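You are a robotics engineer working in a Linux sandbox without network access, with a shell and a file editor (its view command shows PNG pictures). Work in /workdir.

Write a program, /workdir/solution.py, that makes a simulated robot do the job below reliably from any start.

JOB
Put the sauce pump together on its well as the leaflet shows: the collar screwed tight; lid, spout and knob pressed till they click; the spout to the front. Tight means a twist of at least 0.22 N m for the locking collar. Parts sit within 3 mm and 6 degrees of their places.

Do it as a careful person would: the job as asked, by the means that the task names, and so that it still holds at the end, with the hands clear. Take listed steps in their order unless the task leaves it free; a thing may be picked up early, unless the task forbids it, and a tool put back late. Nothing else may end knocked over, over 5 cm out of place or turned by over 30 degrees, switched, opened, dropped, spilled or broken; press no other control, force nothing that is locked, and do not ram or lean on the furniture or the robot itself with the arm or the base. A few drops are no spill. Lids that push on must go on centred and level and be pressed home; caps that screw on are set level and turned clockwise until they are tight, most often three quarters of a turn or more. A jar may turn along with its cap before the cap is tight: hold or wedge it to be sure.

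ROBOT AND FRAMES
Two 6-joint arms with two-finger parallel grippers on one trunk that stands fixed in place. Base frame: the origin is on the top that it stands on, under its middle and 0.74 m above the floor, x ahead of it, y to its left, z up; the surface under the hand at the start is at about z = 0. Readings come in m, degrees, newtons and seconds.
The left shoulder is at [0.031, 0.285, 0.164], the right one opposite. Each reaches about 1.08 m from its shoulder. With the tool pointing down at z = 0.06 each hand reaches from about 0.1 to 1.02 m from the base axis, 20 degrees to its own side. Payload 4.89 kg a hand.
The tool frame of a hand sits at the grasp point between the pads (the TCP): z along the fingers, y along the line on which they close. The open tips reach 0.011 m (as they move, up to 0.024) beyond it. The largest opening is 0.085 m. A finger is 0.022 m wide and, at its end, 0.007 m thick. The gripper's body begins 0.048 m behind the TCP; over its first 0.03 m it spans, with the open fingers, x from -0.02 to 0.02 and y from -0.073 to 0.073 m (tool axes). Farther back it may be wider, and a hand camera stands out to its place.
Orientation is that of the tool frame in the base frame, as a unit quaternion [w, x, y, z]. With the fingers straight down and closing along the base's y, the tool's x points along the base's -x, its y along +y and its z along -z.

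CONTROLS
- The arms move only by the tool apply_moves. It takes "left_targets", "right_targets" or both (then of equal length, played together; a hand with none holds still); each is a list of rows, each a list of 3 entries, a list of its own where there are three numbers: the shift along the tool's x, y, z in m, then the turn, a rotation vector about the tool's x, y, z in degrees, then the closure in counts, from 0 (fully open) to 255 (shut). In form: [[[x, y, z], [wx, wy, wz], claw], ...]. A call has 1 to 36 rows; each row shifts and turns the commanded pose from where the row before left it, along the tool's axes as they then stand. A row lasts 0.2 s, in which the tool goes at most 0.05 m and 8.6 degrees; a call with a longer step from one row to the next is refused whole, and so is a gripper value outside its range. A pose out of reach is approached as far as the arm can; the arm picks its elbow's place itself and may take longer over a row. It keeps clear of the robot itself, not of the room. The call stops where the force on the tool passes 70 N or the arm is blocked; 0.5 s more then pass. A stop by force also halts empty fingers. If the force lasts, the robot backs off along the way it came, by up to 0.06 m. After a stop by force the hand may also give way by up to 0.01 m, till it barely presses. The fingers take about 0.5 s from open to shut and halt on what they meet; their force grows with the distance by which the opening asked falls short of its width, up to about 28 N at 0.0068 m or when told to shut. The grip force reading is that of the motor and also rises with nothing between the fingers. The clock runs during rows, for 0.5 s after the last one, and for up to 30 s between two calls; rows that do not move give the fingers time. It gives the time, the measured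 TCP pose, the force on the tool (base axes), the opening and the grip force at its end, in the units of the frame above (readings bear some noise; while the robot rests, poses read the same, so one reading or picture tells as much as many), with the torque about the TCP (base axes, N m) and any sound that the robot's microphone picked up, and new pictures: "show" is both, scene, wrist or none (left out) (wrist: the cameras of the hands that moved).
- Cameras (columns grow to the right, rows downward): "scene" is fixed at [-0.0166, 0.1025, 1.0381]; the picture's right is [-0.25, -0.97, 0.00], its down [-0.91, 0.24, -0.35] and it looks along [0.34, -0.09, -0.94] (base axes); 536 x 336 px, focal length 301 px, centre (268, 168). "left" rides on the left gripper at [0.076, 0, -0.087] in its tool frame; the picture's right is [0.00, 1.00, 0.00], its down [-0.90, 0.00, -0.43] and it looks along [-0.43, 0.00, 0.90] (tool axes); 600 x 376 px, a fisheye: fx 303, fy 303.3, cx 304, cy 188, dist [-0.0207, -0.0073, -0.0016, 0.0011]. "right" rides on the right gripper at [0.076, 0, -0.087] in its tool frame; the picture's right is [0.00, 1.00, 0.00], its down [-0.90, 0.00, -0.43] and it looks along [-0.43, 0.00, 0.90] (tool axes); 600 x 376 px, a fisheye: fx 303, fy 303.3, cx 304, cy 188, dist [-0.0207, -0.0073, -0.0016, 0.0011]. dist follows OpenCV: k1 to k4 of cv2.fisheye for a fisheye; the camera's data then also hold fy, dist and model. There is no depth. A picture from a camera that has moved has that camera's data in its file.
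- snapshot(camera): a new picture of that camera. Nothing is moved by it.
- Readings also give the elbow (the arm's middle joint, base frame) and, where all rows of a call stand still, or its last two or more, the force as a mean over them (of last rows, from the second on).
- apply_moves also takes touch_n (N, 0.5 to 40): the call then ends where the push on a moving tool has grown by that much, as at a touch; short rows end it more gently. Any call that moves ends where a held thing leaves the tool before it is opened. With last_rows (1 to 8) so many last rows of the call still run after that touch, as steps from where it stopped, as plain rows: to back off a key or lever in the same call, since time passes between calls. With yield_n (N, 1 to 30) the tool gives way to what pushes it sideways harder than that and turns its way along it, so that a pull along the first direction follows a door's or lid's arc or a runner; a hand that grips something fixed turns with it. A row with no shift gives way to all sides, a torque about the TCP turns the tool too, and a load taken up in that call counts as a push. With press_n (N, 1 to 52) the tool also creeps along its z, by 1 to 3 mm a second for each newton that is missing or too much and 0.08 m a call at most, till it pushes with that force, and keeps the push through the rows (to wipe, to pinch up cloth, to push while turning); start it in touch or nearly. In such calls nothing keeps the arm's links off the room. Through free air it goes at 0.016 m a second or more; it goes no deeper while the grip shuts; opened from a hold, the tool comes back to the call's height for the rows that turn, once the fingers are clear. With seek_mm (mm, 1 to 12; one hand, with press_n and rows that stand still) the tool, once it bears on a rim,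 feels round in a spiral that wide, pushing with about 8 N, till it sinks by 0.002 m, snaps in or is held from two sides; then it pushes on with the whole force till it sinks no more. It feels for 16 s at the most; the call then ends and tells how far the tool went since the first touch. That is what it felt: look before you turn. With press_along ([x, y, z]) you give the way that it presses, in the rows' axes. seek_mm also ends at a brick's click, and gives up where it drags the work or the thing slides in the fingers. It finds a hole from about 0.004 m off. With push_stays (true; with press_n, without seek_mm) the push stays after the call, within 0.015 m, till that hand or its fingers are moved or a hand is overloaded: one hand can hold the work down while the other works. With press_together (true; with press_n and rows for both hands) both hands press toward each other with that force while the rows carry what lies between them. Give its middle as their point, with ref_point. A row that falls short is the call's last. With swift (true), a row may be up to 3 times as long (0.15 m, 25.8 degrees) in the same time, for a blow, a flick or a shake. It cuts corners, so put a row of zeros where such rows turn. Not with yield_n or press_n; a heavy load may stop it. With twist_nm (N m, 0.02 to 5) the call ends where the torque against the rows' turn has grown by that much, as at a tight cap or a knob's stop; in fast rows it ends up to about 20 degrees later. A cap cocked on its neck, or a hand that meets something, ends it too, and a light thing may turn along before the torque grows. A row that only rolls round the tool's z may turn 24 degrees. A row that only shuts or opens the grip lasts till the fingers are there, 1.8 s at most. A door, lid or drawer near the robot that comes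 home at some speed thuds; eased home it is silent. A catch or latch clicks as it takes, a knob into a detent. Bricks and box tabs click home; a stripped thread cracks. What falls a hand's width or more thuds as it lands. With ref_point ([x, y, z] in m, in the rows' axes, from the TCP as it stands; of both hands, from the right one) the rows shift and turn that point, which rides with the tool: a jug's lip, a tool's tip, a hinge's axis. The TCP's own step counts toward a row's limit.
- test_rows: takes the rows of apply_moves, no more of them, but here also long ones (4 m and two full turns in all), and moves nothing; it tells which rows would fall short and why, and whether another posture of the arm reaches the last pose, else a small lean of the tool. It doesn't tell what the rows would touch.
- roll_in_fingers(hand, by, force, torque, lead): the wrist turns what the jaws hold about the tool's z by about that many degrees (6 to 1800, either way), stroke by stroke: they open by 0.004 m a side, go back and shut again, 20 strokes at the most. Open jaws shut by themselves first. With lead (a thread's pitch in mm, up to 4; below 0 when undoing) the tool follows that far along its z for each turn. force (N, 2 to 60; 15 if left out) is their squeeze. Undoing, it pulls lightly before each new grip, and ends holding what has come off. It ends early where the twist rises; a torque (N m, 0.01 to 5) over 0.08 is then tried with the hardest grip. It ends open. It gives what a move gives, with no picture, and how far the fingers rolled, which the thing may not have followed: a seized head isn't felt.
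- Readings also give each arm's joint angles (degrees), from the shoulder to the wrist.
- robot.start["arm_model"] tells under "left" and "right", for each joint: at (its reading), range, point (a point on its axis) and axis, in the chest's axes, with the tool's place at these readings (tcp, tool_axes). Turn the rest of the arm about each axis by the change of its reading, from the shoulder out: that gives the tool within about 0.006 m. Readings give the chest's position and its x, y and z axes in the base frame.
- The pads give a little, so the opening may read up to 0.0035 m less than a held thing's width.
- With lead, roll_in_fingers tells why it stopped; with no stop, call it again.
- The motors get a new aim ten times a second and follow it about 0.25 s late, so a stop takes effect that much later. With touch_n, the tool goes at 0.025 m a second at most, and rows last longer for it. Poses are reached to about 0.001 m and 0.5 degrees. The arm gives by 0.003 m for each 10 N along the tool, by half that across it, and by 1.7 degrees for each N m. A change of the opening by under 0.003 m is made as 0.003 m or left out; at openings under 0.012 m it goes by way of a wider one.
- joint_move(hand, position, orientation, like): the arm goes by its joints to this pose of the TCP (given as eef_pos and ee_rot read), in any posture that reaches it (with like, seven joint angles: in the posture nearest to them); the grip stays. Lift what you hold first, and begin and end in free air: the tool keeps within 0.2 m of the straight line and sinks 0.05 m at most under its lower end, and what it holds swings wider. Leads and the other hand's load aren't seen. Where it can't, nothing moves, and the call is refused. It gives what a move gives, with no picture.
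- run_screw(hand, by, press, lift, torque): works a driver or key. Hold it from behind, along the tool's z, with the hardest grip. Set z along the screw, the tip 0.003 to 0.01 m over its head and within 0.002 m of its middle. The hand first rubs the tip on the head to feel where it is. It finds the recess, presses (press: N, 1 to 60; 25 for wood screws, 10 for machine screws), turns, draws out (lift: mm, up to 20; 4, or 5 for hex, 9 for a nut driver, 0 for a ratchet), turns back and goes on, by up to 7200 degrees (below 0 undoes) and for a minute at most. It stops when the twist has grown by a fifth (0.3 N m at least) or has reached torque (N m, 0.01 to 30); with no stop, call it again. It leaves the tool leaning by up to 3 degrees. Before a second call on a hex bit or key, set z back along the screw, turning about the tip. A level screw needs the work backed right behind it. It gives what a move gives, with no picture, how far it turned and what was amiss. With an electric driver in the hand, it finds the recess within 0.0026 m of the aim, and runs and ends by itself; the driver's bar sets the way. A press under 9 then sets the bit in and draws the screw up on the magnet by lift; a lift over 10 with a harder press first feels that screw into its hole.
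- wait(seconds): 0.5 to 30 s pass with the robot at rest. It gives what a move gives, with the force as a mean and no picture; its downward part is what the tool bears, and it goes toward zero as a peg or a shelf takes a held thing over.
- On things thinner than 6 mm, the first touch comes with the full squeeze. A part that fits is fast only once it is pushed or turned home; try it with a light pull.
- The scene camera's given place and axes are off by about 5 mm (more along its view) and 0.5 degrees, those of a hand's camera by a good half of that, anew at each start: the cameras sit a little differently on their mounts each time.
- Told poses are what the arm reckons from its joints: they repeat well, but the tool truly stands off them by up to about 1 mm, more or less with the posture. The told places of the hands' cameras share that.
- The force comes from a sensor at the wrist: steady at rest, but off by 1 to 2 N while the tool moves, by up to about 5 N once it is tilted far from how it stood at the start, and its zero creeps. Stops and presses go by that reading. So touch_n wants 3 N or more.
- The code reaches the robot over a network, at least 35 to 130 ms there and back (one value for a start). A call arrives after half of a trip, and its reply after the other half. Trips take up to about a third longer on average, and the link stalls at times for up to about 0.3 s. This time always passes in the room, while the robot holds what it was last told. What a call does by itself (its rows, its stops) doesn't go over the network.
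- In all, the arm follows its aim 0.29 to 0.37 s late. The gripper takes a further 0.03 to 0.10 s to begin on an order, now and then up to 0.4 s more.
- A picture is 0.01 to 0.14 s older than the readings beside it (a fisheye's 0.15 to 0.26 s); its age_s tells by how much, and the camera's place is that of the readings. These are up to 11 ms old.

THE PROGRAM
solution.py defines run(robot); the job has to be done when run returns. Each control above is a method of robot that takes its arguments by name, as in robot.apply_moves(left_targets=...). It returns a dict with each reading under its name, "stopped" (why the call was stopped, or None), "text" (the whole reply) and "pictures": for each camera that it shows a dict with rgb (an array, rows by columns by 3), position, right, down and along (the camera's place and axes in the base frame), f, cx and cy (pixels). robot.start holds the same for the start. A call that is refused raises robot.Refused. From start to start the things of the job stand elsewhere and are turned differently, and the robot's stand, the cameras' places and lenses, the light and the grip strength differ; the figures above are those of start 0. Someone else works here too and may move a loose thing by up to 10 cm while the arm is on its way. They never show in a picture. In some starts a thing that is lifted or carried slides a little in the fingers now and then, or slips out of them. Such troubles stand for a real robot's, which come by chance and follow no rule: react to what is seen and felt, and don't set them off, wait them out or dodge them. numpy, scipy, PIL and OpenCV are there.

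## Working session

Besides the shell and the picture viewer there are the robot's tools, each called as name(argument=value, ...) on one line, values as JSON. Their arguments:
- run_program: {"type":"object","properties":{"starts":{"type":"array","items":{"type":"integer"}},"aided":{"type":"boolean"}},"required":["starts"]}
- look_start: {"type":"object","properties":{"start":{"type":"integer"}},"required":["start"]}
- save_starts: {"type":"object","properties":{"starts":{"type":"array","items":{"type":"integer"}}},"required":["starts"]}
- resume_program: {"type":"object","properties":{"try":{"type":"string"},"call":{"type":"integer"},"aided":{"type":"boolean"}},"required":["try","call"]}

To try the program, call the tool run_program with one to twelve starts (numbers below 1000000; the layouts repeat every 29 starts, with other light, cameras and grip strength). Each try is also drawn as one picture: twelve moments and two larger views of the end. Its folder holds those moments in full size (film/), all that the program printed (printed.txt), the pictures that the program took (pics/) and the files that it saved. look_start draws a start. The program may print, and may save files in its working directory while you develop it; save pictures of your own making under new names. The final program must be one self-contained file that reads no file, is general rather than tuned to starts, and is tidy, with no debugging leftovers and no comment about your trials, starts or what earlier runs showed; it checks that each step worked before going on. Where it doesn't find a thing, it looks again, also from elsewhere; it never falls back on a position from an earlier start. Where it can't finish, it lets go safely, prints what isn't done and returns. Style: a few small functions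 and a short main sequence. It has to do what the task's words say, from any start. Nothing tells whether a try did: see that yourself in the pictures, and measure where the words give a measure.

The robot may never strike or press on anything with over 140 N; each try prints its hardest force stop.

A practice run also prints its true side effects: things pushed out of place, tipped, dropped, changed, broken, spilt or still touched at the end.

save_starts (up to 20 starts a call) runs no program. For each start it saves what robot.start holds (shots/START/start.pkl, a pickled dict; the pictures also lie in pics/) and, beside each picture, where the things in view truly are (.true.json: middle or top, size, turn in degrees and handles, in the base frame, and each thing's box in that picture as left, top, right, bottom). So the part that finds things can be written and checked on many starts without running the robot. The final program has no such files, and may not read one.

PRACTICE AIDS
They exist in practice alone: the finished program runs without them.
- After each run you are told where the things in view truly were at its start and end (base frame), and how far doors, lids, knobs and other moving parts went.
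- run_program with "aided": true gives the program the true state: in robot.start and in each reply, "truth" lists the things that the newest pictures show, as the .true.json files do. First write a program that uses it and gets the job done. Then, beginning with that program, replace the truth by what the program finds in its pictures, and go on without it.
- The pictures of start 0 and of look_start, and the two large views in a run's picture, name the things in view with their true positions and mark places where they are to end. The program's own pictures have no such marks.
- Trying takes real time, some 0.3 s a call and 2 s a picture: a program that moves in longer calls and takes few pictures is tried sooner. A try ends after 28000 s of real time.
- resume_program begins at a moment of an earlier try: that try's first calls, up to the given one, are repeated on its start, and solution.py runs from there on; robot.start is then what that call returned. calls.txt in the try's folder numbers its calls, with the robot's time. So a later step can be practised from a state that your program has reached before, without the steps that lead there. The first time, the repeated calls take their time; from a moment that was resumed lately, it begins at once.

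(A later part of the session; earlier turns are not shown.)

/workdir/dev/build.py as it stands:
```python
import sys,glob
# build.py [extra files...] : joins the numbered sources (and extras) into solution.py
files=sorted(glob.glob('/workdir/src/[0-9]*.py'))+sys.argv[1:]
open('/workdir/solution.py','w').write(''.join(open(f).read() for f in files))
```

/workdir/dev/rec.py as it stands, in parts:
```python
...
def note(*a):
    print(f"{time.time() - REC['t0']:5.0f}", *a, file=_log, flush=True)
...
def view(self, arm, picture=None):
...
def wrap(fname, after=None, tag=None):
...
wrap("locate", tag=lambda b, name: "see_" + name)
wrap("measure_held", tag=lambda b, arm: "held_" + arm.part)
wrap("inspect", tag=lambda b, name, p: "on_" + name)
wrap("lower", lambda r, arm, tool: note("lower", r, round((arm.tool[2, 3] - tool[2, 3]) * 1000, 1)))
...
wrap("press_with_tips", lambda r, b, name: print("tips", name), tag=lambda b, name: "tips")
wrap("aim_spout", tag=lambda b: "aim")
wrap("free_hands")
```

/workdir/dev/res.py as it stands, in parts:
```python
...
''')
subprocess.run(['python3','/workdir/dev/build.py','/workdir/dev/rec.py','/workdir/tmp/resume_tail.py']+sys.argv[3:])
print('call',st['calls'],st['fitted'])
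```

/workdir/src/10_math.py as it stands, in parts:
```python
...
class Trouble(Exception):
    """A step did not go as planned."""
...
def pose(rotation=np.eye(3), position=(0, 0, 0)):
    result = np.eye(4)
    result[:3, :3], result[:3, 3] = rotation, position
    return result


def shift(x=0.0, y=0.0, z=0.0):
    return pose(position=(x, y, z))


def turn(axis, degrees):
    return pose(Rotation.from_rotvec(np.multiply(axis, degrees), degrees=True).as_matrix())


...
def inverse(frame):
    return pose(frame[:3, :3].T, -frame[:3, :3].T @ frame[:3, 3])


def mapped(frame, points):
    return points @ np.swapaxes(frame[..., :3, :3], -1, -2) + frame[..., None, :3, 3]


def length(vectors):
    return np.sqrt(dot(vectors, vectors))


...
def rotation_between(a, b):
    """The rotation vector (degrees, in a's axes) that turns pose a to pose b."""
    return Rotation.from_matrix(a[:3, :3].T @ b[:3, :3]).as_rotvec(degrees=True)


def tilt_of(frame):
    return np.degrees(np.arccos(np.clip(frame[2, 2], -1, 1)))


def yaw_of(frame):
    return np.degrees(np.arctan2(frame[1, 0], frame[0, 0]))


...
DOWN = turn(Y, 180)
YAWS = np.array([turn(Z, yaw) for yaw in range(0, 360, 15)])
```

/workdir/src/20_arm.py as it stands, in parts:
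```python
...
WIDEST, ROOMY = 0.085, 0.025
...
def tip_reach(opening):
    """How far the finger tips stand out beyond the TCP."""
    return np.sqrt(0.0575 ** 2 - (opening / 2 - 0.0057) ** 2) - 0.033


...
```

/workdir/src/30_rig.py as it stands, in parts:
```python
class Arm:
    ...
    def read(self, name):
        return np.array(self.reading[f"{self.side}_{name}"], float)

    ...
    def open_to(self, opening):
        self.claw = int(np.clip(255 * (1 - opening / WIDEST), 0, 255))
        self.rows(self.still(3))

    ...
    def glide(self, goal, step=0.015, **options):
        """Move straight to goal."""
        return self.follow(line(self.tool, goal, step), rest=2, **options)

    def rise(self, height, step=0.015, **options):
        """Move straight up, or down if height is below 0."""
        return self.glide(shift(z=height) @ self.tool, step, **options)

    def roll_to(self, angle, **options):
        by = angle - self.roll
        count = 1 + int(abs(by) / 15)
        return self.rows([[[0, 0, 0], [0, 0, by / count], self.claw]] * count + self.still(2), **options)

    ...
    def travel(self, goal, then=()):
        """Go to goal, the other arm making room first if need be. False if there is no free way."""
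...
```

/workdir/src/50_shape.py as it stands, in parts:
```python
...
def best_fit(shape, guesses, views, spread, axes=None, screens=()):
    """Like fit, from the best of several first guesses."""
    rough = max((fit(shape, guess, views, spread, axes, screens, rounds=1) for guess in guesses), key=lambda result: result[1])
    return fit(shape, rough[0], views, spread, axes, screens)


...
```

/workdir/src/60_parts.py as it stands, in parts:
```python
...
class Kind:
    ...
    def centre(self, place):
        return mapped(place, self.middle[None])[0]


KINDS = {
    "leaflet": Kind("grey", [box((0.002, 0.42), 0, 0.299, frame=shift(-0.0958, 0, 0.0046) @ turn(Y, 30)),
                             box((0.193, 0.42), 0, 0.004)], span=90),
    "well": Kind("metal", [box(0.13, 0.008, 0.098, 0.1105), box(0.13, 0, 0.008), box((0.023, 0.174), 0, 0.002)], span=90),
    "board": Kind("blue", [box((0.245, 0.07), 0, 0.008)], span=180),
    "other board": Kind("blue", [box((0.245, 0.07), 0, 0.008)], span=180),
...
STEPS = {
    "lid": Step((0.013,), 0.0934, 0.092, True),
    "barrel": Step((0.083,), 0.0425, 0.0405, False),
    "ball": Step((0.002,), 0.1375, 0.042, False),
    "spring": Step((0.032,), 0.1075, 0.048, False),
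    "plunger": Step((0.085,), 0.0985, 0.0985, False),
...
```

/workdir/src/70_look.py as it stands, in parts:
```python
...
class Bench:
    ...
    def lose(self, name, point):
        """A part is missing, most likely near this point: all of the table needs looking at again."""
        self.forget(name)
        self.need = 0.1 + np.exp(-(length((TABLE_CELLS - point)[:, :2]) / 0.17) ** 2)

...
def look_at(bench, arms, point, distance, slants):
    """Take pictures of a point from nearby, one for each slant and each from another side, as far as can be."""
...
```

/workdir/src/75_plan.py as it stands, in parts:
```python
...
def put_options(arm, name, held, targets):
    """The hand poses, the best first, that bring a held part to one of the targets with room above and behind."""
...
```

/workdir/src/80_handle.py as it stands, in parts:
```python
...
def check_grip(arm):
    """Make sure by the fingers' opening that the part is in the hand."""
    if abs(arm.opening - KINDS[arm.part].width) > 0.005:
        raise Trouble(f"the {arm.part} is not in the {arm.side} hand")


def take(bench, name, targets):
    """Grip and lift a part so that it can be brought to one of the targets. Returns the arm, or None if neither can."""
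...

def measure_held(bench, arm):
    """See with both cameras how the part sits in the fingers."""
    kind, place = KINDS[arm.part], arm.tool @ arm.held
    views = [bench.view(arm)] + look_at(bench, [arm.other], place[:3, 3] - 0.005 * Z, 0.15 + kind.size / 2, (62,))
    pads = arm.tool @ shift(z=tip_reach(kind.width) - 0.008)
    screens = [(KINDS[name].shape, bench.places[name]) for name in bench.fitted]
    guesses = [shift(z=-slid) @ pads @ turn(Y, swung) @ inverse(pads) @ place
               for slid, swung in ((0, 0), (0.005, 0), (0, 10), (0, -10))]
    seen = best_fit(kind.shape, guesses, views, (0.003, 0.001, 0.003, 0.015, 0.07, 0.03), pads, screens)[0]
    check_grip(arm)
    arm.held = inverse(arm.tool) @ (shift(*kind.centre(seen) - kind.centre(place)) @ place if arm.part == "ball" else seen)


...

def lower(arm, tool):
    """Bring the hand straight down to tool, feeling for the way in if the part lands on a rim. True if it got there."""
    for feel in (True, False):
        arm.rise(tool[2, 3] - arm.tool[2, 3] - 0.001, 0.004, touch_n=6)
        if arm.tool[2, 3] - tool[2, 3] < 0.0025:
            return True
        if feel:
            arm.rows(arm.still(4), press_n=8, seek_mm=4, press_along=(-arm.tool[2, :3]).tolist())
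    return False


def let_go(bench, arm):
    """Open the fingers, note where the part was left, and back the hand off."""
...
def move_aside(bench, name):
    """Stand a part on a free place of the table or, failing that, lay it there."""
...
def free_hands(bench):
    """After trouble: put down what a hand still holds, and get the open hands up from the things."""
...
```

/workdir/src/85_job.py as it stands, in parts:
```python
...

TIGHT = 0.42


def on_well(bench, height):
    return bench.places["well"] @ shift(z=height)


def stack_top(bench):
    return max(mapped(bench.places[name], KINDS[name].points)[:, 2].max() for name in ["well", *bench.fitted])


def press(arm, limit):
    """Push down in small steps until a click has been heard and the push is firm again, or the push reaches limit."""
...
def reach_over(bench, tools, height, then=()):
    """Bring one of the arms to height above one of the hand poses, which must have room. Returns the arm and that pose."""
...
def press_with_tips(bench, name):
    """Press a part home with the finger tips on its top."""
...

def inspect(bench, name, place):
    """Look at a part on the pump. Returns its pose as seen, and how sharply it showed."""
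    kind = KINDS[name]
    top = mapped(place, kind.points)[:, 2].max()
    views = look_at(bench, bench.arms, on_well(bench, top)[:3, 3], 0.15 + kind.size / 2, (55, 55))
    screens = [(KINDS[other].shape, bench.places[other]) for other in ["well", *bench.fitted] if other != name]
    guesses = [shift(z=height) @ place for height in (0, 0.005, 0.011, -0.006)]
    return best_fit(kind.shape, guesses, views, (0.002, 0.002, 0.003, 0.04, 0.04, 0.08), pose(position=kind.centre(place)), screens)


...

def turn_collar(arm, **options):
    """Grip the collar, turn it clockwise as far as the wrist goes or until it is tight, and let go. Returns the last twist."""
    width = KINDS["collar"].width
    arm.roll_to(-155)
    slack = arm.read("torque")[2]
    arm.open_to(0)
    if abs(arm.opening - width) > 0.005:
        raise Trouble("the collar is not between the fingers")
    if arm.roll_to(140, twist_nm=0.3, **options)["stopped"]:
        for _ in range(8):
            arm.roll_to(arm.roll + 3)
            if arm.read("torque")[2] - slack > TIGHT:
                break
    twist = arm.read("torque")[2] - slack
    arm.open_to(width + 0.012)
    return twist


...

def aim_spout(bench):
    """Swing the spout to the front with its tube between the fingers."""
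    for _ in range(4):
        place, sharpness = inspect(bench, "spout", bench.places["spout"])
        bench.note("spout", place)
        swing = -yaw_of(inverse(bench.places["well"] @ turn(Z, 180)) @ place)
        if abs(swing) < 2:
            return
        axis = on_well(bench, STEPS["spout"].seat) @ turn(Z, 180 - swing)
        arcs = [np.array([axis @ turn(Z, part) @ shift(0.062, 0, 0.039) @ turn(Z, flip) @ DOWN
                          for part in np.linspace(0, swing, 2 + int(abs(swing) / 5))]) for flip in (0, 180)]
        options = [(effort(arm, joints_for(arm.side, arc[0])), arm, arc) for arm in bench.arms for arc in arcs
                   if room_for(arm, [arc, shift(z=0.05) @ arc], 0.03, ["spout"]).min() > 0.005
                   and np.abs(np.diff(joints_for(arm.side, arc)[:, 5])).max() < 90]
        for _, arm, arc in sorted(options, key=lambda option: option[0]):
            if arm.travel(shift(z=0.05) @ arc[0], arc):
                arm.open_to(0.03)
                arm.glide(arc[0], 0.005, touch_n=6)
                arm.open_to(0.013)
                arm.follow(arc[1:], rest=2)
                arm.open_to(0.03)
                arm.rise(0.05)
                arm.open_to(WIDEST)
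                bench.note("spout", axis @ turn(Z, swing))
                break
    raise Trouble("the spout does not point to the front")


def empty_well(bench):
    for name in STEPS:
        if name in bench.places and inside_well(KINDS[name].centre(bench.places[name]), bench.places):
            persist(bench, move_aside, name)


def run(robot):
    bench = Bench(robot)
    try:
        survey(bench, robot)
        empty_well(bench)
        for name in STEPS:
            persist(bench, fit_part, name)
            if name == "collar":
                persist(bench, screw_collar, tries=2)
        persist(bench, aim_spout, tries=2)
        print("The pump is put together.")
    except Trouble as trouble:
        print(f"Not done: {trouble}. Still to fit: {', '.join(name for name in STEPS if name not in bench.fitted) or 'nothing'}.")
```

```bash
cd /workdir && python3 - <<'EOF'
def sub(f, a, b, n=1):
    s=open(f).read(); assert s.count(a)>=1, (f,a); open(f,'w').write(s.replace(a,b) if n==0 else s.replace(a,b,n))
def between(f,a,b,new):
    s=open(f).read(); i=s.index(a); j=s.index(b,i) if b else len(s); open(f,'w').write(s[:i]+new+s[j:])
between('src/80_handle.py','def measure_held','def lower','''def measure_held(bench, arm, doubt):
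    """See with both cameras how the part sits in the fingers. Unless in doubt, only a plain sign counts as its having swung."""
    kind, place = KINDS[arm.part], arm.tool @ arm.held
    views = [bench.view(arm)] + look_at(bench, [arm.other], place[:3, 3] - 0.005 * Z, 0.15 + kind.size / 2, (62,))
    pads = arm.tool @ shift(z=tip_reach(kind.width) - 0.008)
    screens = [(KINDS[name].shape, bench.places[name]) for name in bench.fitted]
    slid = [shift(z=-by) @ place for by in (0, 0.004, 0.008)]
    swung = slid[:2] + [pads @ turn(Y, by) @ inverse(pads) @ place for by in (10, -10, 22, -22)]
    seen, sharpness = best_fit(kind.shape, slid, views, (0.001, 0.0007, 0.0012, 0.006, 0.008, 0.006), pads, screens)
    if arm.part != "ball":
        other, sharper = best_fit(kind.shape, swung, views, (0.003, 0.001, 0.003, 0.015, 0.07, 0.03), pads, screens)
        seen = other if sharper > sharpness * (1.07 if doubt else 1.28) else seen
    check_grip(arm)
    arm.held = inverse(arm.tool) @ seen


def hover(bench, arm, targets, height, doubt=False):
    """Hold the part exactly so high above one of the targets. Returns the hand's pose at that target."""
    for _ in range(3):
        for tool in put_options(arm, arm.part, arm.held, targets)[:6]:
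            if arm.travel(shift(z=height) @ tool, [tool, tool @ shift(z=-0.08)]):
                break
        else:
            raise Trouble(f"there is no way to bring the {arm.part} to its place")
        check_grip(arm)
        target, before = tool @ arm.held, arm.held
        measure_held(bench, arm, doubt)
        tool = target @ inverse(arm.held)
        if length(arm.held[:3, 3] - before[:3, 3]) < 0.008 and length(rotation_between(before, arm.held)) < 8:
            break
    if not arm.travel(shift(z=height) @ tool, [tool, tool @ shift(z=-0.08)]):
        raise Trouble(f"there is no way to bring the {arm.part} to its place")
    arm.glide(shift(z=height) @ tool)
    return tool


''')
between('src/85_job.py','def inspect','def turn_collar','''def inspect(bench, name):
    """Look at a part on the pump. Returns its pose as seen, and how sharply it showed."""
    kind, place = KINDS[name], bench.places[name]
    top = mapped(place, kind.points)[:, 2].max()
    views = look_at(bench, bench.arms, on_well(bench, top)[:3, 3], 0.15 + kind.size / 2, (55, 55))
    screens = [(KINDS[other].shape, bench.places[other]) for other in ["well", *bench.fitted] if other != name]
    guesses = [shift(z=height) @ place for height in (0, 0.005, 0.011, -0.006)]
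    guesses += [place @ turn(Z, yaw) for yaw in (8, -8, 16, -16, 24, -24) if name == "spout"]
    return best_fit(kind.shape, guesses, views, (0.002, 0.002, 0.003, 0.03, 0.03, 0.06), pose(position=kind.centre(place)), screens)


def check_seat(bench, name, height):
    """Make sure by looking that a part sits upright on the well's axis at that height."""
    place, sharpness = inspect(bench, name)
    seat = on_well(bench, height)
    off = place[:3, 3] - seat[:3, 3]
    if sharpness < 0.25:
        bench.lose(name, seat[:3, 3])
        raise Trouble(f"the {name} is not on the pump")
    if length(off[:2]) > 0.006 or not -0.006 < off[2] < 0.003 or tilt_of(place) > 7:
        bench.note(name, place)
        raise Trouble(f"the {name} does not sit in its place")
    bench.note(name, seat @ turn(Z, yaw_of(inverse(seat) @ place)))


def spout_swing(bench):
    """By how many degrees the spout points counterclockwise of the front, which is the side of the well that faces the robot."""
    return yaw_of(inverse(bench.places["well"] @ turn(Z, 180)) @ bench.places["spout"]) if "spout" in bench.fitted else 0


def true_up(bench):
    """The plunger has play: pinch the pump's top from two sides to stand it on the axis, and turn the spout to the front."""
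    width, depth = PINCHES[[name for name in PINCHES if name in bench.fitted][-1]]
    tools = on_well(bench, stack_top(bench) - depth) @ YAWS @ DOWN @ shift(z=-tip_reach(width))
    arm, tool = reach_over(bench, tools, 0.04, then=tools[::3])
    swing = spout_swing(bench)
    arm.open_to(width + 0.018)
    arm.roll_to(-swing / 2)
    arm.glide(pose(arm.tool[:3, :3], tool[:3, 3] + 0.04 * Z))
    arm.glide(pose(arm.tool[:3, :3], tool[:3, 3]), 0.005, touch_n=6)
    for first in (True, False):
        arm.open_to(0)
        if abs(arm.opening - width) > 0.005:
            raise Trouble("the top of the pump is not between the fingers")
        if first and abs(swing) > 2:
            arm.roll_to(arm.roll + swing)
            bench.note("spout", bench.places["spout"] @ turn(Z, -swing))
        arm.open_to(width + 0.018)
        if first:
            arm.roll_to(arm.roll - np.copysign(90, swing))
            arm.glide(pose(arm.tool[:3, :3], tool[:3, 3]))
    arm.rise(0.05)
    arm.open_to(WIDEST)


def fit_part(bench, name):
    """Take a part, put it in its place on the well, and see that it sits."""
    step = STEPS[name]
    if "collar" in bench.fitted:
        true_up(bench)
    targets = on_well(bench, step.brought) @ (YAWS[::6] if name == "lid" else YAWS)
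    arm = take(bench, name, targets)
    if arm is None:
        move_aside(bench, name)
        raise Trouble(f"the {name} had to be gripped anew")
    height = stack_top(bench) + 0.014 - step.brought
    for doubt in (False, True):
        tool = hover(bench, arm, targets, height, doubt)
        arm.clicked = False
        if lower(arm, tool):
            break
        arm.rise(tool[2, 3] + height - arm.tool[2, 3])
    else:
        raise Trouble(f"the {name} does not go in")
    check_grip(arm)
    if step.clicks:
        press(arm, 24)
    let_go(bench, arm)
    seat = step.brought if name == "collar" else step.seat
    bench.note(name, shift(z=seat - bench.places[name][2, 3]) @ bench.places[name])
    if step.clicks and not arm.clicked:
        press_with_tips(bench, name)
    if name not in ("ball", "spring"):
        check_seat(bench, name, seat)
    bench.fitted.append(name)


''')
between('src/85_job.py','def aim_spout','def empty_well','''def aim_spout(bench):
    """Leave the pump upright with its spout to the front."""
    for _ in range(3):
        true_up(bench)
        check_seat(bench, "spout", STEPS["spout"].seat)
        if abs(spout_swing(bench)) < 3:
            return
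    raise Trouble("the spout does not point to the front")


''')
sub('src/85_job.py','TIGHT = 0.42\n','''TIGHT = 0.42
PINCHES = {"plunger": (0.0135, 0.012), "spout": (0.009, 0.007), "knob": (0.038, 0.013)}
''')
sub('src/85_job.py','''        print(f"Not done''','''        with contextlib.suppress(Trouble, robot.Refused):
            free_hands(bench)
        print(f"Not done''')
sub('src/85_job.py','except Trouble as trouble','except (Trouble, robot.Refused) as trouble')
sub('dev/rec.py','lambda b, arm: "held_"','lambda b, arm, *a: "held_"')
sub('dev/rec.py','lambda b, name, p: "on_"','lambda b, name: "on_"')
sub('dev/rec.py','wrap("aim_spout"','wrap("true_up", tag=lambda b: "true")\nwrap("aim_spout"')
EOF
python3 dev/res.py 030_start0 ring
```

```text
call 251 ['lid', 'barrel', 'ball', 'spring', 'plunger', 'collar', 'ring']
```

```bash
cd /workdir && head -3 runs/030_start0/calls.txt; tail -2 runs/030_start0/calls.txt; cat > dev/sum.py <<'EOF'
import sys,glob,re
for d in sorted(glob.glob(f'/workdir/runs/{sys.argv[1]}_*'),key=lambda d:int(d.split('start')[1])):
    L=open(d+'/log.txt').read().split('\n'); n='0'; out=[]
    for l in L:
        m=re.match(r'\s*\d+\s+#(\d+)',l)
        if m:
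            n=m.group(1)
            if 'seek_' in l: out.append(f'seek#{n}')
            if 'thud' in l: out.append(f'thud#{n}')
            if 'crack' in l: out.append(f'CRACK#{n}')
            if 'stopped' in l and 'as much as was asked' not in l and 'torque grew' not in l and 'seek_' not in l: out.append(f'STOP#{n}:'+l.split('|')[1][:90])
        elif 'TROUBLE' in l: out.append(f'T#{n}:'+l.split(None,3)[3])
        elif 'STATE' in l: out.append(l.split()[2][:4]+':'+l.split()[4])
        elif 'press_with_tips' in l: out.append('tips')
    print(d.split('/')[-1],L[-2].split()[0]+'s',' '.join(out))
EOF
python3 dev/sum.py 030
```

```text
1 3.3 s apply_moves
2 3.5 s snapshot
3 10.3 s apply_moves
490 1263.3 s apply_moves
491 1263.5 s snapshot
030_start0 1638s scre:224 ring:251 seek#270 spou:284 seek#304 seek#314 seek#324 T#326:the knob does not go in seek#358 seek#368 seek#378 T#380:the knob does not go in seek#413 seek#423 knob:451
```

resume_program(try="030_start0", call=251, aided=true)

```text
start 0: the program ran to its end; ended at 1103 s after 197 calls; force stops 0; side effects: none; picture: runs/031_start0/film.png
truly, at the start (base frame, m): pump barrel middle [0.37, 0.299, 0.048], turned 31.0 degrees; pump spring middle [0.366, 0.1, 0.025], turned -179.0 degrees; pump plunger middle [0.136, 0.312, 0.061], turned -58.0 degrees; portion ring middle [0.133, -0.072, 0.008], turned -16.0 degrees; well lid middle [0.394, -0.158, 0.017], turned 53.0 degrees; locking collar middle [0.164, 0.016, 0.013], turned -168.0 degrees; spout head middle [0.329, -0.295, 0.01], turned 76.0 degrees; pump knob middle [0.371, -0.424, 0.013], turned 164.0 degrees; leaflet middle [0.604, -0.02, 0.133], turned -88.0 degrees
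truly, at the end (base frame, m): pump plunger middle [0.308, 0.001, 0.151], turned 1.0 degrees; portion ring middle [0.308, 0.0, 0.147], turned -45.0 degrees; well lid middle [0.308, 0.0, 0.109], turned 90.0 degrees; locking collar middle [0.308, 0.0, 0.127], turned -168.0 degrees; spout head middle [0.265, 0.001, 0.209], turned -90.0 degrees; pump knob middle [0.308, 0.001, 0.235], turned -155.0 degrees; leaflet middle [0.604, -0.02, 0.133], turned -88.0 degrees; drying board middle [0.253, -0.26, 0.011], turned -90.0 degrees; drying board middle [0.184, 0.236, 0.012], turned -58.0 degrees
T#345 the knob does not go in
The pump is put together.
```

```bash
cd /workdir && python3 dev/sum.py 031; grep -v "  view" runs/031_start0/log.txt | cut -c1-200 | sed -n '1,150p'
```

```text
031_start0 961s spou:298 seek#333 seek#343 T#345:the knob does not go in knob:410
  254 > fit_part spout
  254 > true_up true
  257   #252 r {'right': 9} c 0 tcp [307.9   0.4 256.2] F [ 0.6  0.  -0.1] Tz 0.0 o 84.7 q6 -1.4 | 
  259   #253 r {'right': 3} c 0 tcp [307.9   0.3 256.2] F [ 0.7 -0.1  0. ] Tz 0.0 o 84.7 q6 -1.4 | 
  261   #254 r {'right': 3} c 160 tcp [308.   -0.3 256. ] F [ 0.3 -0.9 -0.2] Tz 0.0 o 31.9 q6 -1.3 | 
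  262   #255 r {'right': 3} c 160 tcp [308.   -0.3 256. ] F [ 0.5 -0.6 -0.4] Tz 0.01 o 31.9 q6 0.2 | 
  263   #256 r {'right': 3} c 160 tcp [308.4   0.7 256.1] F [ 0.7 -0.3  0. ] Tz 0.01 o 31.9 q6 0.3 | 
  267   #257 r {'right': 11, 'touch': 6} c 160 tcp [308.2  -0.9 216.8] F [ 0.9 -0.3  0.3] Tz 0.03 o 31.9 q6 0.1 | 
  271   #258 r {'right': 3} c 255 tcp [308.2  -0.8 217. ] F [ 0.7 -0.4  0.7] Tz 0.01 o 13.9 q6 0.1 | 
  274   #259 r {'right': 3} c 160 tcp [308.1  -0.8 216. ] F [ 0.7 -0.5  0.1] Tz 0.02 o 31.6 q6 0.1 | 
  276   #260 r {'right': 9} c 160 tcp [308.   -0.8 216.4] F [-0.1  0.5  0.4] Tz 0.01 o 31.6 q6 -90.0 | 
  278   #261 r {'right': 3} c 160 tcp [308.4   0.1 216.5] F [0.5 0.1 0. ] Tz 0.02 o 31.6 q6 -89.9 | 
  281   #262 r {'right': 3} c 255 tcp [308.4   0.1 216.5] F [0.2 0.1 0.3] Tz 0.02 o 13.9 q6 -89.9 | 
  284   #263 r {'right': 3} c 160 tcp [308.4   0.1 216.5] F [ 0.3  0.4 -0.1] Tz 0.01 o 31.6 q6 -89.9 | 
  286   #264 r {'right': 6} c 160 tcp [308.1   0.1 265.9] F [ 0.5 -0.1 -0.3] Tz 0.0 o 31.6 q6 -89.9 | 
  287   #265 r {'right': 3} c 0 tcp [308.1   0.1 265.9] F [ 0.6  0.1 -0.2] Tz 0.0 o 84.7 q6 -89.9 | 
  287 > locate see_spout
  292   #266 r {'right': 12} c 0 tcp [ 329.6 -274.5  111.3] F [ 0.3 -0.5  0. ] Tz 0.02 o 84.7 q6 -86.9 | 
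  301   #268 r {'right': 29} c 0 tcp [ 313.6 -282.3  110.4] F [-0.6  0.6 -0.1] Tz 0.03 o 84.7 q6 62.8 | 
  305 search spout 2 0.65 [ 329.6 -295.4    9.2] t89.9 y75 TRUE [ 329. -295.   10.] t90 y76.0 foot -0.01
  306 plan spout ('right', 'hand tilt', 46, 'held', '[ 3.6  0.  25.6] t135.0 y101', 0.016)
  313   #270 r {'right': 21} c 0 tcp [ 317.3 -338.8   83.9] F [ 2.3 -1.9  1.1] Tz -0.06 o 84.7 q6 -8.2 | 
  314 still_there True TRUE [ 329. -295.   10.] t90 y76.0 foot -0.01
  316   #272 r {'right': 3} c 123 tcp [ 317.2 -338.8   83.9] F [ 2.4 -1.7  1.5] Tz -0.05 o 43.5 q6 -8.2 | 
  317   #273 r {'right': 3} c 123 tcp [ 317.2 -338.9   84. ] F [ 2.3 -1.8  0.8] Tz -0.07 o 43.5 q6 -8.1 | 
  321   #274 r {'right': 14, 'touch': 6} c 123 tcp [ 317.5 -338.2   29.4] F [ 2.5 -2.1  1.2] Tz -0.09 o 43.5 q6 -8.2 | 
  323   #275 r {'right': 3} c 255 tcp [ 317.5 -338.2   29.5] F [ 2.4 -1.6  1.6] Tz -0.08 o 28.1 q6 -8.2 | 
  326   #276 r {'right': 8} c 255 tcp [ 317.4 -338.2   84.1] F [ 2.2 -1.7  0.5] Tz -0.09 o 28.1 q6 -8.2 | 
  335   #277 r {'right': 29} c 255 tcp [317.  -14.1 239.3] F [ 1.7 -1.6  0.1] Tz 0.04 o 28.1 q6 -105.6 | 
  335 > measure_held held_spout
  343   #279 l {'left_': 12} c 0 tcp [291.1  64.6 305.9] F [-2.5  0.9  0.4] Tz 0.26 o 84.7 q6 -51.0 | 
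  345 best_fit 2 [309.3  -0.5 218.7] t0.3 y-165 -> [308.3  -0.3 218.3] t1.1 y-165 0.42 ['TRUE [268. -12. 240.] t0 y-75.0 foot 0.219']
  345 best_fit 2 [309.3  -0.5 218.7] t0.3 y-165 -> [309.1   0.8 218.5] t2.5 y-165 0.45 ['TRUE [268. -12. 240.] t0 y-75.0 foot 0.219']
  349   #281 r {'right': 3} c 255 tcp [317.3 -13.2 239.1] F [ 1.5 -1.6  0.4] Tz 0.03 o 28.1 q6 -104.3 | 
  351   #282 r {'right': 3} c 255 tcp [316.2 -13.4 238.9] F [ 1.5 -1.7  0.1] Tz 0.03 o 28.1 q6 -104.5 | 
  356   #283 r {'right': 9, 'touch': 6} c 255 tcp [316.6 -13.2 217.3] F [ 1.5 -1.3 -0.6] Tz 0.05 o 28.1 q6 -104.4 | stopped in row 8 (right hand): the force on the tool changed by as much as was asked
  356 lower True 2.5
  358   #284 r {'right': 3} c 255 tcp [316.6 -13.5 216.2] F [ 1.6 -1.7 -0.4] Tz 0.05 o 28.1 q6 -104.4 | 
  360   #285 r {'right': 3} c 255 tcp [316.4 -13.3 215.1] F [ 1.1 -2.   1.1] Tz 0.01 o 28.1 q6 -104.5 | 
  364   #286 r {'right': 3} c 255 tcp [316.4 -13.3 215.1] F [ 0.9 -2.3  3.6] Tz 0.02 o 28.1 q6 -104.6 | 
  368   #287 r {'right': 3} c 255 tcp [316.5 -13.4 214.2] F [ 0.2 -2.   7.7] Tz 0.04 o 28.1 q6 -104.7 | 
  372   #288 r {'right': 3} c 255 tcp [317.  -13.4 213.4] F [-0.5 -2.  10.6] Tz 0.06 o 28.1 q6 -104.9 | 
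  377   #289 r {'right': 3} c 255 tcp [317.1 -13.4 213.1] F [-0.7 -2.2 11.8] Tz 0.08 o 28.1 q6 -104.9 | 
  381   #290 r {'right': 3} c 255 tcp [317.  -13.3 212.2] F [-1.3 -2.3 14.8] Tz 0.11 o 28.1 q6 -105.1 | 
  385   #291 r {'right': 3} c 255 tcp [316.9 -13.3 208.7] F [-0.1 -1.5  9.5] Tz 0.12 o 28.1 q6 -104.9 | heard: snap
  389   #292 r {'right': 3} c 135 tcp [316.9 -13.5 208.7] F [ 1.3 -0.9  0.1] Tz 0.05 o 40.0 q6 -104.9 | 
  391   #293 r {'right': 8} c 135 tcp [344.  -61.9 262.9] F [ 1.7 -1.3 -0.3] Tz 0.05 o 40.0 q6 -115.0 | 
  392   #294 r {'right': 3} c 0 tcp [344.  -61.8 262.8] F [ 1.5 -1.4 -0.1] Tz 0.02 o 85.0 q6 -115.0 | 
  392 > inspect on_spout
  395   #295 r {'right': 5} c 0 tcp [335.6 -48.1 329.8] F [ 2.  -1.5  0.2] Tz 0.07 o 85.0 q6 -107.7 | 
  399   #297 l {'left_': 3} c 0 tcp [294.   53.7 330.1] F [-1.9  0.   0.5] Tz 0.18 o 84.7 q6 -47.0 | 
  401 best_fit 2 [308.7   0.4 188. ] t0.6 y-165 -> [308.4  -0.3 187.2] t2.8 y-163 0.42 ['TRUE [267. -11. 209.] t1 y-75.0 foot 0.186']
  401 STATE spout call 298
  401 > fit_part knob
  401 > true_up true
  404   #299 l {'left_': 10} c 0 tcp [186.8 246.4 356.4] F [ 0.8 -0.1 -0.5] Tz -0.01 o 84.7 q6 -46.4 | 
  406   #300 r {'right': 12} c 0 tcp [308.3   0.1 288. ] F [ 0.4 -0.4  0.1] Tz 0.01 o 85.0 q6 -106.1 | 
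  407   #301 r {'right': 3} c 0 tcp [308.5   0.2 289.1] F [ 0.3 -0.4 -0.1] Tz 0.01 o 85.0 q6 -106.5 | 
  409   #302 r {'right': 3} c 174 tcp [308.4   0.3 289. ] F [ 0.5 -0.4  0. ] Tz 0.01 o 27.3 q6 -106.7 | 
  411   #303 r {'right': 9} c 174 tcp [308.4   0.2 289.2] F [ 0.3  0.  -0.2] Tz 0.01 o 27.3 q6 -8.3 | 
  412   #304 r {'right': 3} c 174 tcp [308.5   0.3 288.3] F [ 0.8 -0.1 -0.1] Tz 0.02 o 27.3 q6 -8.3 | 
  415   #305 r {'right': 10, 'touch': 6} c 174 tcp [308.3   0.1 248.4] F [0.9 0.3 0.2] Tz 0.03 o 27.3 q6 -8.3 | 
  418   #306 r {'right': 3} c 255 tcp [308.3   0.1 248.4] F [0.5 0.4 0.3] Tz 0.03 o 9.9 q6 -8.4 | 
  423   #307 r {'right': 4} c 255 tcp [308.2   0.1 248.5] F [ 0.3 -0.6  0.5] Tz 0.01 o 9.9 q6 8.8 | 
  426   #308 r {'right': 3} c 174 tcp [308.2  -0.  248.4] F [ 0.4 -0.6  0.2] Tz 0.02 o 26.7 q6 8.8 | 
  428   #309 r {'right': 9} c 174 tcp [308.2  -0.  248.3] F [0.4 0.  0.2] Tz 0.02 o 26.7 q6 -81.0 | 
  429   #310 r {'right': 3} c 174 tcp [308.2  -0.  248.3] F [ 0.4 -0.4  0.1] Tz 0.01 o 26.7 q6 -81.0 | 
  433   #311 r {'right': 3} c 255 tcp [308.1  -0.  248.3] F [ 0.6 -0.2  0.4] Tz 0.02 o 9.9 q6 -81.0 | 
  435   #312 r {'right': 3} c 174 tcp [308.1  -0.  248.3] F [ 0.4 -0.1  0.3] Tz 0.02 o 26.7 q6 -81.0 | 
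  438   #313 r {'right': 6} c 174 tcp [307.9   0.3 298.2] F [ 0.6  0.  -0.1] Tz 0.0 o 26.7 q6 -81.0 | 
  440   #314 r {'right': 3} c 0 tcp [307.9   0.3 298.1] F [0.6 0.  0. ] Tz 0.0 o 85.0 q6 -81.0 | 
  440 > locate see_knob
  445   #315 r {'right': 18} c 0 tcp [ 387.3 -399.1   90.2] F [0.4 0.1 0.3] Tz 0.03 o 85.0 q6 -79.5 | 
  455   #317 r {'right': 26} c 0 tcp [ 369.5 -419.4   95.1] F [ 0.1  0.2 -0.5] Tz 0.03 o 85.0 q6 46.2 | 
  458 search knob 2 0.82 [ 371.  -424.1   12.3] t0.0 y-1 TRUE [ 371. -424.   13.] t0 y164.0 foot 0.0
  459 plan knob ('right', 'hand tilt', 0, 'held', '[ 0.  -0.  30.9] t180.0 y105', 0.016)
  464   #319 r {'right': 11} c 0 tcp [ 370.9 -424.    85.7] F [0.8 0.  0.2] Tz 0.03 o 85.0 q6 49.2 | 
  466 still_there True TRUE [ 371. -424.   13.] t0 y164.0 foot 0.0
  467   #321 r {'right': 3} c 93 tcp [ 370.9 -424.    85.7] F [ 0.6 -0.3  0.3] Tz 0.02 o 54.5 q6 49.2 | 
  468   #322 r {'right': 3} c 93 tcp [ 371.  -424.    85.7] F [0.6 0.1 0.6] Tz 0.03 o 54.5 q6 49.3 | 
  471   #323 r {'right': 14, 'touch': 6} c 93 tcp [ 371.2 -423.6   30. ] F [0.5 0.  0.3] Tz 0.02 o 54.5 q6 49.4 | 
  473   #324 r {'right': 3} c 255 tcp [ 371.  -423.4   30.4] F [ 0.3 -0.4  0.1] Tz 0.02 o 37.7 q6 49.5 | 
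  475   #325 r {'right': 8} c 255 tcp [ 370.9 -423.2   85. ] F [ 0.5 -0.5 -0.6] Tz -0.01 o 37.7 q6 49.5 | 
  481   #326 r {'right': 19} c 255 tcp [309.1   0.6 275.4] F [ 0.8 -0.1 -0.6] Tz 0.01 o 37.7 q6 44.1 | 
  481 > measure_held held_knob
  492   #328 l {'left_': 31} c 0 tcp [375.5  18.5 331.1] F [ 1.   1.5 -2.9] Tz 0.13 o 84.7 q6 -151.0 | 
  494 best_fit 2 [309.3   0.6 244.5] t0.4 y74 -> [310.1   0.4 244. ] t0.2 y74 0.56 ['TRUE [310.   0. 258.] t1 y-121.0 foot 0.245']
  494 best_fit 2 [309.3   0.6 244.5] t0.4 y74 -> [309.9   0.3 244.1] t0.8 y74 0.56 ['TRUE [310.   0. 258.] t1 y-121.0 foot 0.245']
  496   #330 r {'right': 3} c 255 tcp [307.6   0.3 276.3] F [ 0.9 -0.3 -0.1] Tz 0.01 o 37.7 q6 43.8 | 
  497   #331 r {'right': 3} c 255 tcp [307.6   0.3 276.3] F [ 1.1 -0.4  0.1] Tz 0.02 o 37.7 q6 43.8 | 
  500   #332 r {'right': 8, 'touch': 6} c 255 tcp [307.7   0.4 261.6] F [ 1.  -0.3  1.1] Tz 0.04 o 37.7 q6 43.8 | stopped in row 6 (right hand): the force on the tool changed by as much as was asked; 
  569   #333 r {'right': 4, 'press': [-0.0, 0.0, 1.0], 'seek_': 4} c 255 tcp [307.4  -0.  261.4] F [1.  0.1 6.7] Tz 0.01 o 37.7 q6 44.3 | the right tool went since the first touch: [-0.0007, -0.0005, 
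  572   #334 r {'right': 4, 'touch': 6} c 255 tcp [307.2   0.5 261.2] F [ 0.6 -0.3 -0.1] Tz 0.01 o 37.7 q6 44.2 | stopped in row 3 (right hand): the force on the tool changed by as much as was asked; 
  572 lower False 6.3
  574   #335 r {'right': 4} c 255 tcp [306.7   0.3 276.4] F [ 0.8  0.2 -0.5] Tz 0.0 o 37.7 q6 44.3 | 
  577   #336 r {'right': 3} c 255 tcp [307.8  -0.2 276.2] F [ 0.5  0.1 -0.3] Tz 0.0 o 37.7 q6 43.7 | 
  577 > measure_held held_knob
  580   #338 l {'left_': 3} c 0 tcp [375.3  17.6 332.3] F [ 0.7  1.1 -2.7] Tz 0.09 o 84.7 q6 -150.9 | 
  582 best_fit 2 [308.7  -0.  244.8] t0.3 y75 -> [308.4  -0.1 245.1] t0.1 y75 0.53 ['TRUE [309.   0. 259.] t2 y-120.0 foot 0.245']
  582 best_fit 2 [308.7  -0.  244.8] t0.3 y75 -> [307.9  -0.2 245.4] t2.4 y75 0.55 ['TRUE [309.   0. 259.] t2 y-120.0 foot 0.245']
  584   #340 r {'right': 3} c 255 tcp [307.8  -0.2 276.2] F [ 0.6 -0.2 -0.4] Tz 0.0 o 37.7 q6 43.7 | 
  586   #341 r {'right': 3} c 255 tcp [307.8  -0.1 276.1] F [ 0.8  0.2 -0.1] Tz 0.0 o 37.7 q6 44.3 | 
  589   #342 r {'right': 8, 'touch': 6} c 255 tcp [308.    0.1 261.4] F [0.7 0.2 1.1] Tz 0.01 o 37.7 q6 44.3 | stopped in row 6 (right hand): the force on the tool changed by as much as was asked; the
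  652   #343 r {'right': 4, 'press': [0.0, 0.0, 1.0], 'seek_': 4} c 255 tcp [307.2   1.2 260.9] F [ 0.9 -0.4  9.2] Tz 0.01 o 37.7 q6 44.9 | the right tool went since the first touch: [-0.0012, 0.0004,
  656   #344 r {'right': 4, 'touch': 6} c 255 tcp [307.7   1.2 260.4] F [0.5 0.1 0.2] Tz 0.01 o 37.7 q6 44.5 | stopped in row 3 (right hand): the force on the tool changed by as much as was asked; the
  656 lower False 5.8
  659   #345 r {'right': 4} c 255 tcp [307.5   0.8 276.2] F [ 0.6  0.  -0.3] Tz -0.01 o 37.7 q6 44.5 | 
  659 TROUBLE fit_part the knob does not go in
  662   #346 r {'right': 5} c 255 tcp [307.3   0.6 316. ] F [ 0.7  0.1 -0.5] Tz 0.01 o 37.7 q6 44.5 | 
  667   #347 l {'left_': 12} c 0 tcp [509.5   5.8 400.8] F [ 0.2 -0.1  0.3] Tz -0.01 o 84.7 q6 -151.1 | 
  672   #348 r {'right': 15} c 255 tcp [399.1 320.   71.2] F [ 0.6 -0.1  0.5] Tz 0.01 o 37.7 q6 40.9 | 
  672 > measure_held held_knob
  680   #350 l {'left_': 19} c 0 tcp [479.4 398.7 148.9] F [-0.6  1.  -2.6] Tz 0.15 o 84.7 q6 -165.6 | 
  681 best_fit 2 [399.7 320.1  40.1] t0.1 y90 -> [398.  319.3  39.4] t0.5 y90 0.4 ['TRUE [400. 320.  55.] t16 y-104.0 foot 0.035']
  682 best_fit 2 [399.7 320.1  40.1] t0.1 y90 -> [395.5 318.9  41.6] t17.5 y91 0.57 ['TRUE [400. 320.  55.] t16 y-104.0 foot 0.035']
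  686   #352 l {'left_': 9} c 0 tcp [456.1 494.2 366.4] F [ 1.3 -0.9  0.6] Tz -0.01 o 84.7 q6 -165.7 | 
  689   #353 r {'right': 5} c 255 tcp [394.5 318.7  69.3] F [-0.1  0.7 -0.4] Tz -0.03 o 37.7 q6 43.3 | 
  689 > measure_held held_knob
  695   #355 l {'left_': 12} c 0 tcp [448.8 370.2 127. ] F [-0.4  1.6 -1.6] Tz 0.19 o 84.7 q6 -164.3 | 
  697 best_fit 2 [399.8 320.4  39.7] t0.2 y90 -> [399.8 320.1  40.2] t0.2 y90 0.57 ['TRUE [401. 320.  54.] t2 y-105.0 foot 0.04']
  697 best_fit 2 [399.8 320.4  39.7] t0.2 y90 -> [399.7 320.1  40.2] t0.4 y90 0.57 ['TRUE [401. 320.  54.] t2 y-105.0 foot 0.04']
  702   #357 l {'left_': 12} c 0 tcp [455.4 494.9 366.4] F [ 0.4 -0.7  0. ] Tz 0.0 o 84.7 q6 -164.4 | 
  704   #358 r {'right': 3} c 255 tcp [394.7 318.7  69.3] F [-0.1  0.8 -0.5] Tz -0.03 o 37.7 q6 43.3 | 
  705   #359 r {'right': 3} c 255 tcp [395.3 318.2  69. ] F [0.5 0.9 0. ] Tz -0.03 o 37.7 q6 43.8 | 
  710   #360 r {'right': 13, 'touch': 6} c 255 tcp [395.1 317.6  29. ] F [-0.3  0.4  1.3] Tz -0.01 o 37.7 q6 43.8 | 
  710 lower True -0.1
  711   #361 r {'right': 3} c 105 tcp [395.2 317.6  28. ] F [-0.3  0.7  0.4] Tz -0.02 o 49.9 q6 43.8 | 
  714   #362 r {'right': 8} c 105 tcp [371.3 310.6 104.2] F [ 0.   0.9 -0.2] Tz -0.04 o 49.9 q6 45.1 | 
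  715   #363 r {'right': 3} c 0 tcp [371.3 310.7 104.1] F [-0.1  0.7  0. ] Tz -0.04 o 84.7 q6 45.1 | 
  715 > fit_part knob
  715 > true_up true
  718   #364 r {'right': 13} c 0 tcp [307.8   0.7 289.2] F [0.2 0.4 0.2] Tz 0.01 o 84.7 q6 44.0 | 
  719   #365 r {'right': 3} c 0 tcp [307.7  -0.4 289. ] F [0.5 0.  0.3] Tz 0.02 o 84.7 q6 43.7 | 
  721   #366 r {'right': 3} c 174 tcp [307.9  -0.4 288.3] F [ 0.3 -0.3  0.2] Tz 0.0 o 26.7 q6 43.7 | 
  722   #367 r {'right': 5} c 174 tcp [307.8  -0.4 288.3] F [0.9 0.3 0.2] Tz 0.02 o 26.7 q6 0.1 | 
  723   #368 r {'right': 3} c 174 tcp [309.    0.6 288.2] F [ 0.6 -0.3 -0.5] Tz 0.01 o 26.7 q6 0.1 | 
  726   #369 r {'right': 10, 'touch': 6} c 174 tcp [308.1  -0.1 248.8] F [ 0.8 -0.1  0.7] Tz 0.03 o 26.7 q6 0.1 | 
  729   #370 r {'right': 3} c 255 tcp [308.1  -0.1 248.8] F [ 0.9 -0.3  1.1] Tz 0.02 o 9.9 q6 0.1 | 
  732   #371 r {'right': 3} c 174 tcp [308.1  -0.1 248.8] F [ 0.6 -0.1  1. ] Tz 0.02 o 26.7 q6 0.2 | 
  734   #372 r {'right': 9} c 174 tcp [308.   -0.1 248.6] F [0.3 0.2 0.2] Tz 0.03 o 26.7 q6 -90.0 | 
  735   #373 r {'right': 3} c 174 tcp [308.1  -0.1 248.6] F [0.4 0.  0.2] Tz 0.03 o 26.7 q6 -90.0 | 
  739   #374 r {'right': 3} c 255 tcp [308.   -0.1 248.7] F [0.1 0.  0.4] Tz 0.03 o 9.9 q6 -90.0 | 
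  742   #375 r {'right': 3} c 174 tcp [308.   -0.1 248.6] F [0.3 0.4 0. ] Tz 0.02 o 27.5 q6 -90.0 | 
  744   #376 r {'right': 6} c 174 tcp [307.8  -0.3 298.8] F [ 0.6 -0.1  0. ] Tz 0.0 o 27.5 q6 -90.0 | 
  746   #377 r {'right': 3} c 0 tcp [307.8  -0.3 298.7] F [0.6 0.5 0. ] Tz 0.0 o 85.0 q6 -90.0 | 
  746 > locate see_knob
  752   #378 l {'left_': 15} c 0 tcp [374.8 304.4  91.2] F [ 1.  -0.5  0.3] Tz 0.02 o 84.7 q6 -152.7 | 
  760   #380 l {'left_': 21} c 0 tcp [397.1 325.3  96.3] F [-1.9 -0.3  1.5] Tz 0.13 o 84.7 q6 -86.0 | 
  764 search knob 2 0.81 [401.  319.1  11.6] t0.0 y-1 TRUE [401. 319.  13.] t0 y-105.0 foot 0.0
  765 plan knob ('left', 'hand tilt', 0, 'held', '[ 0.   0.  30.9] t180.0 y105', 0.016)
```

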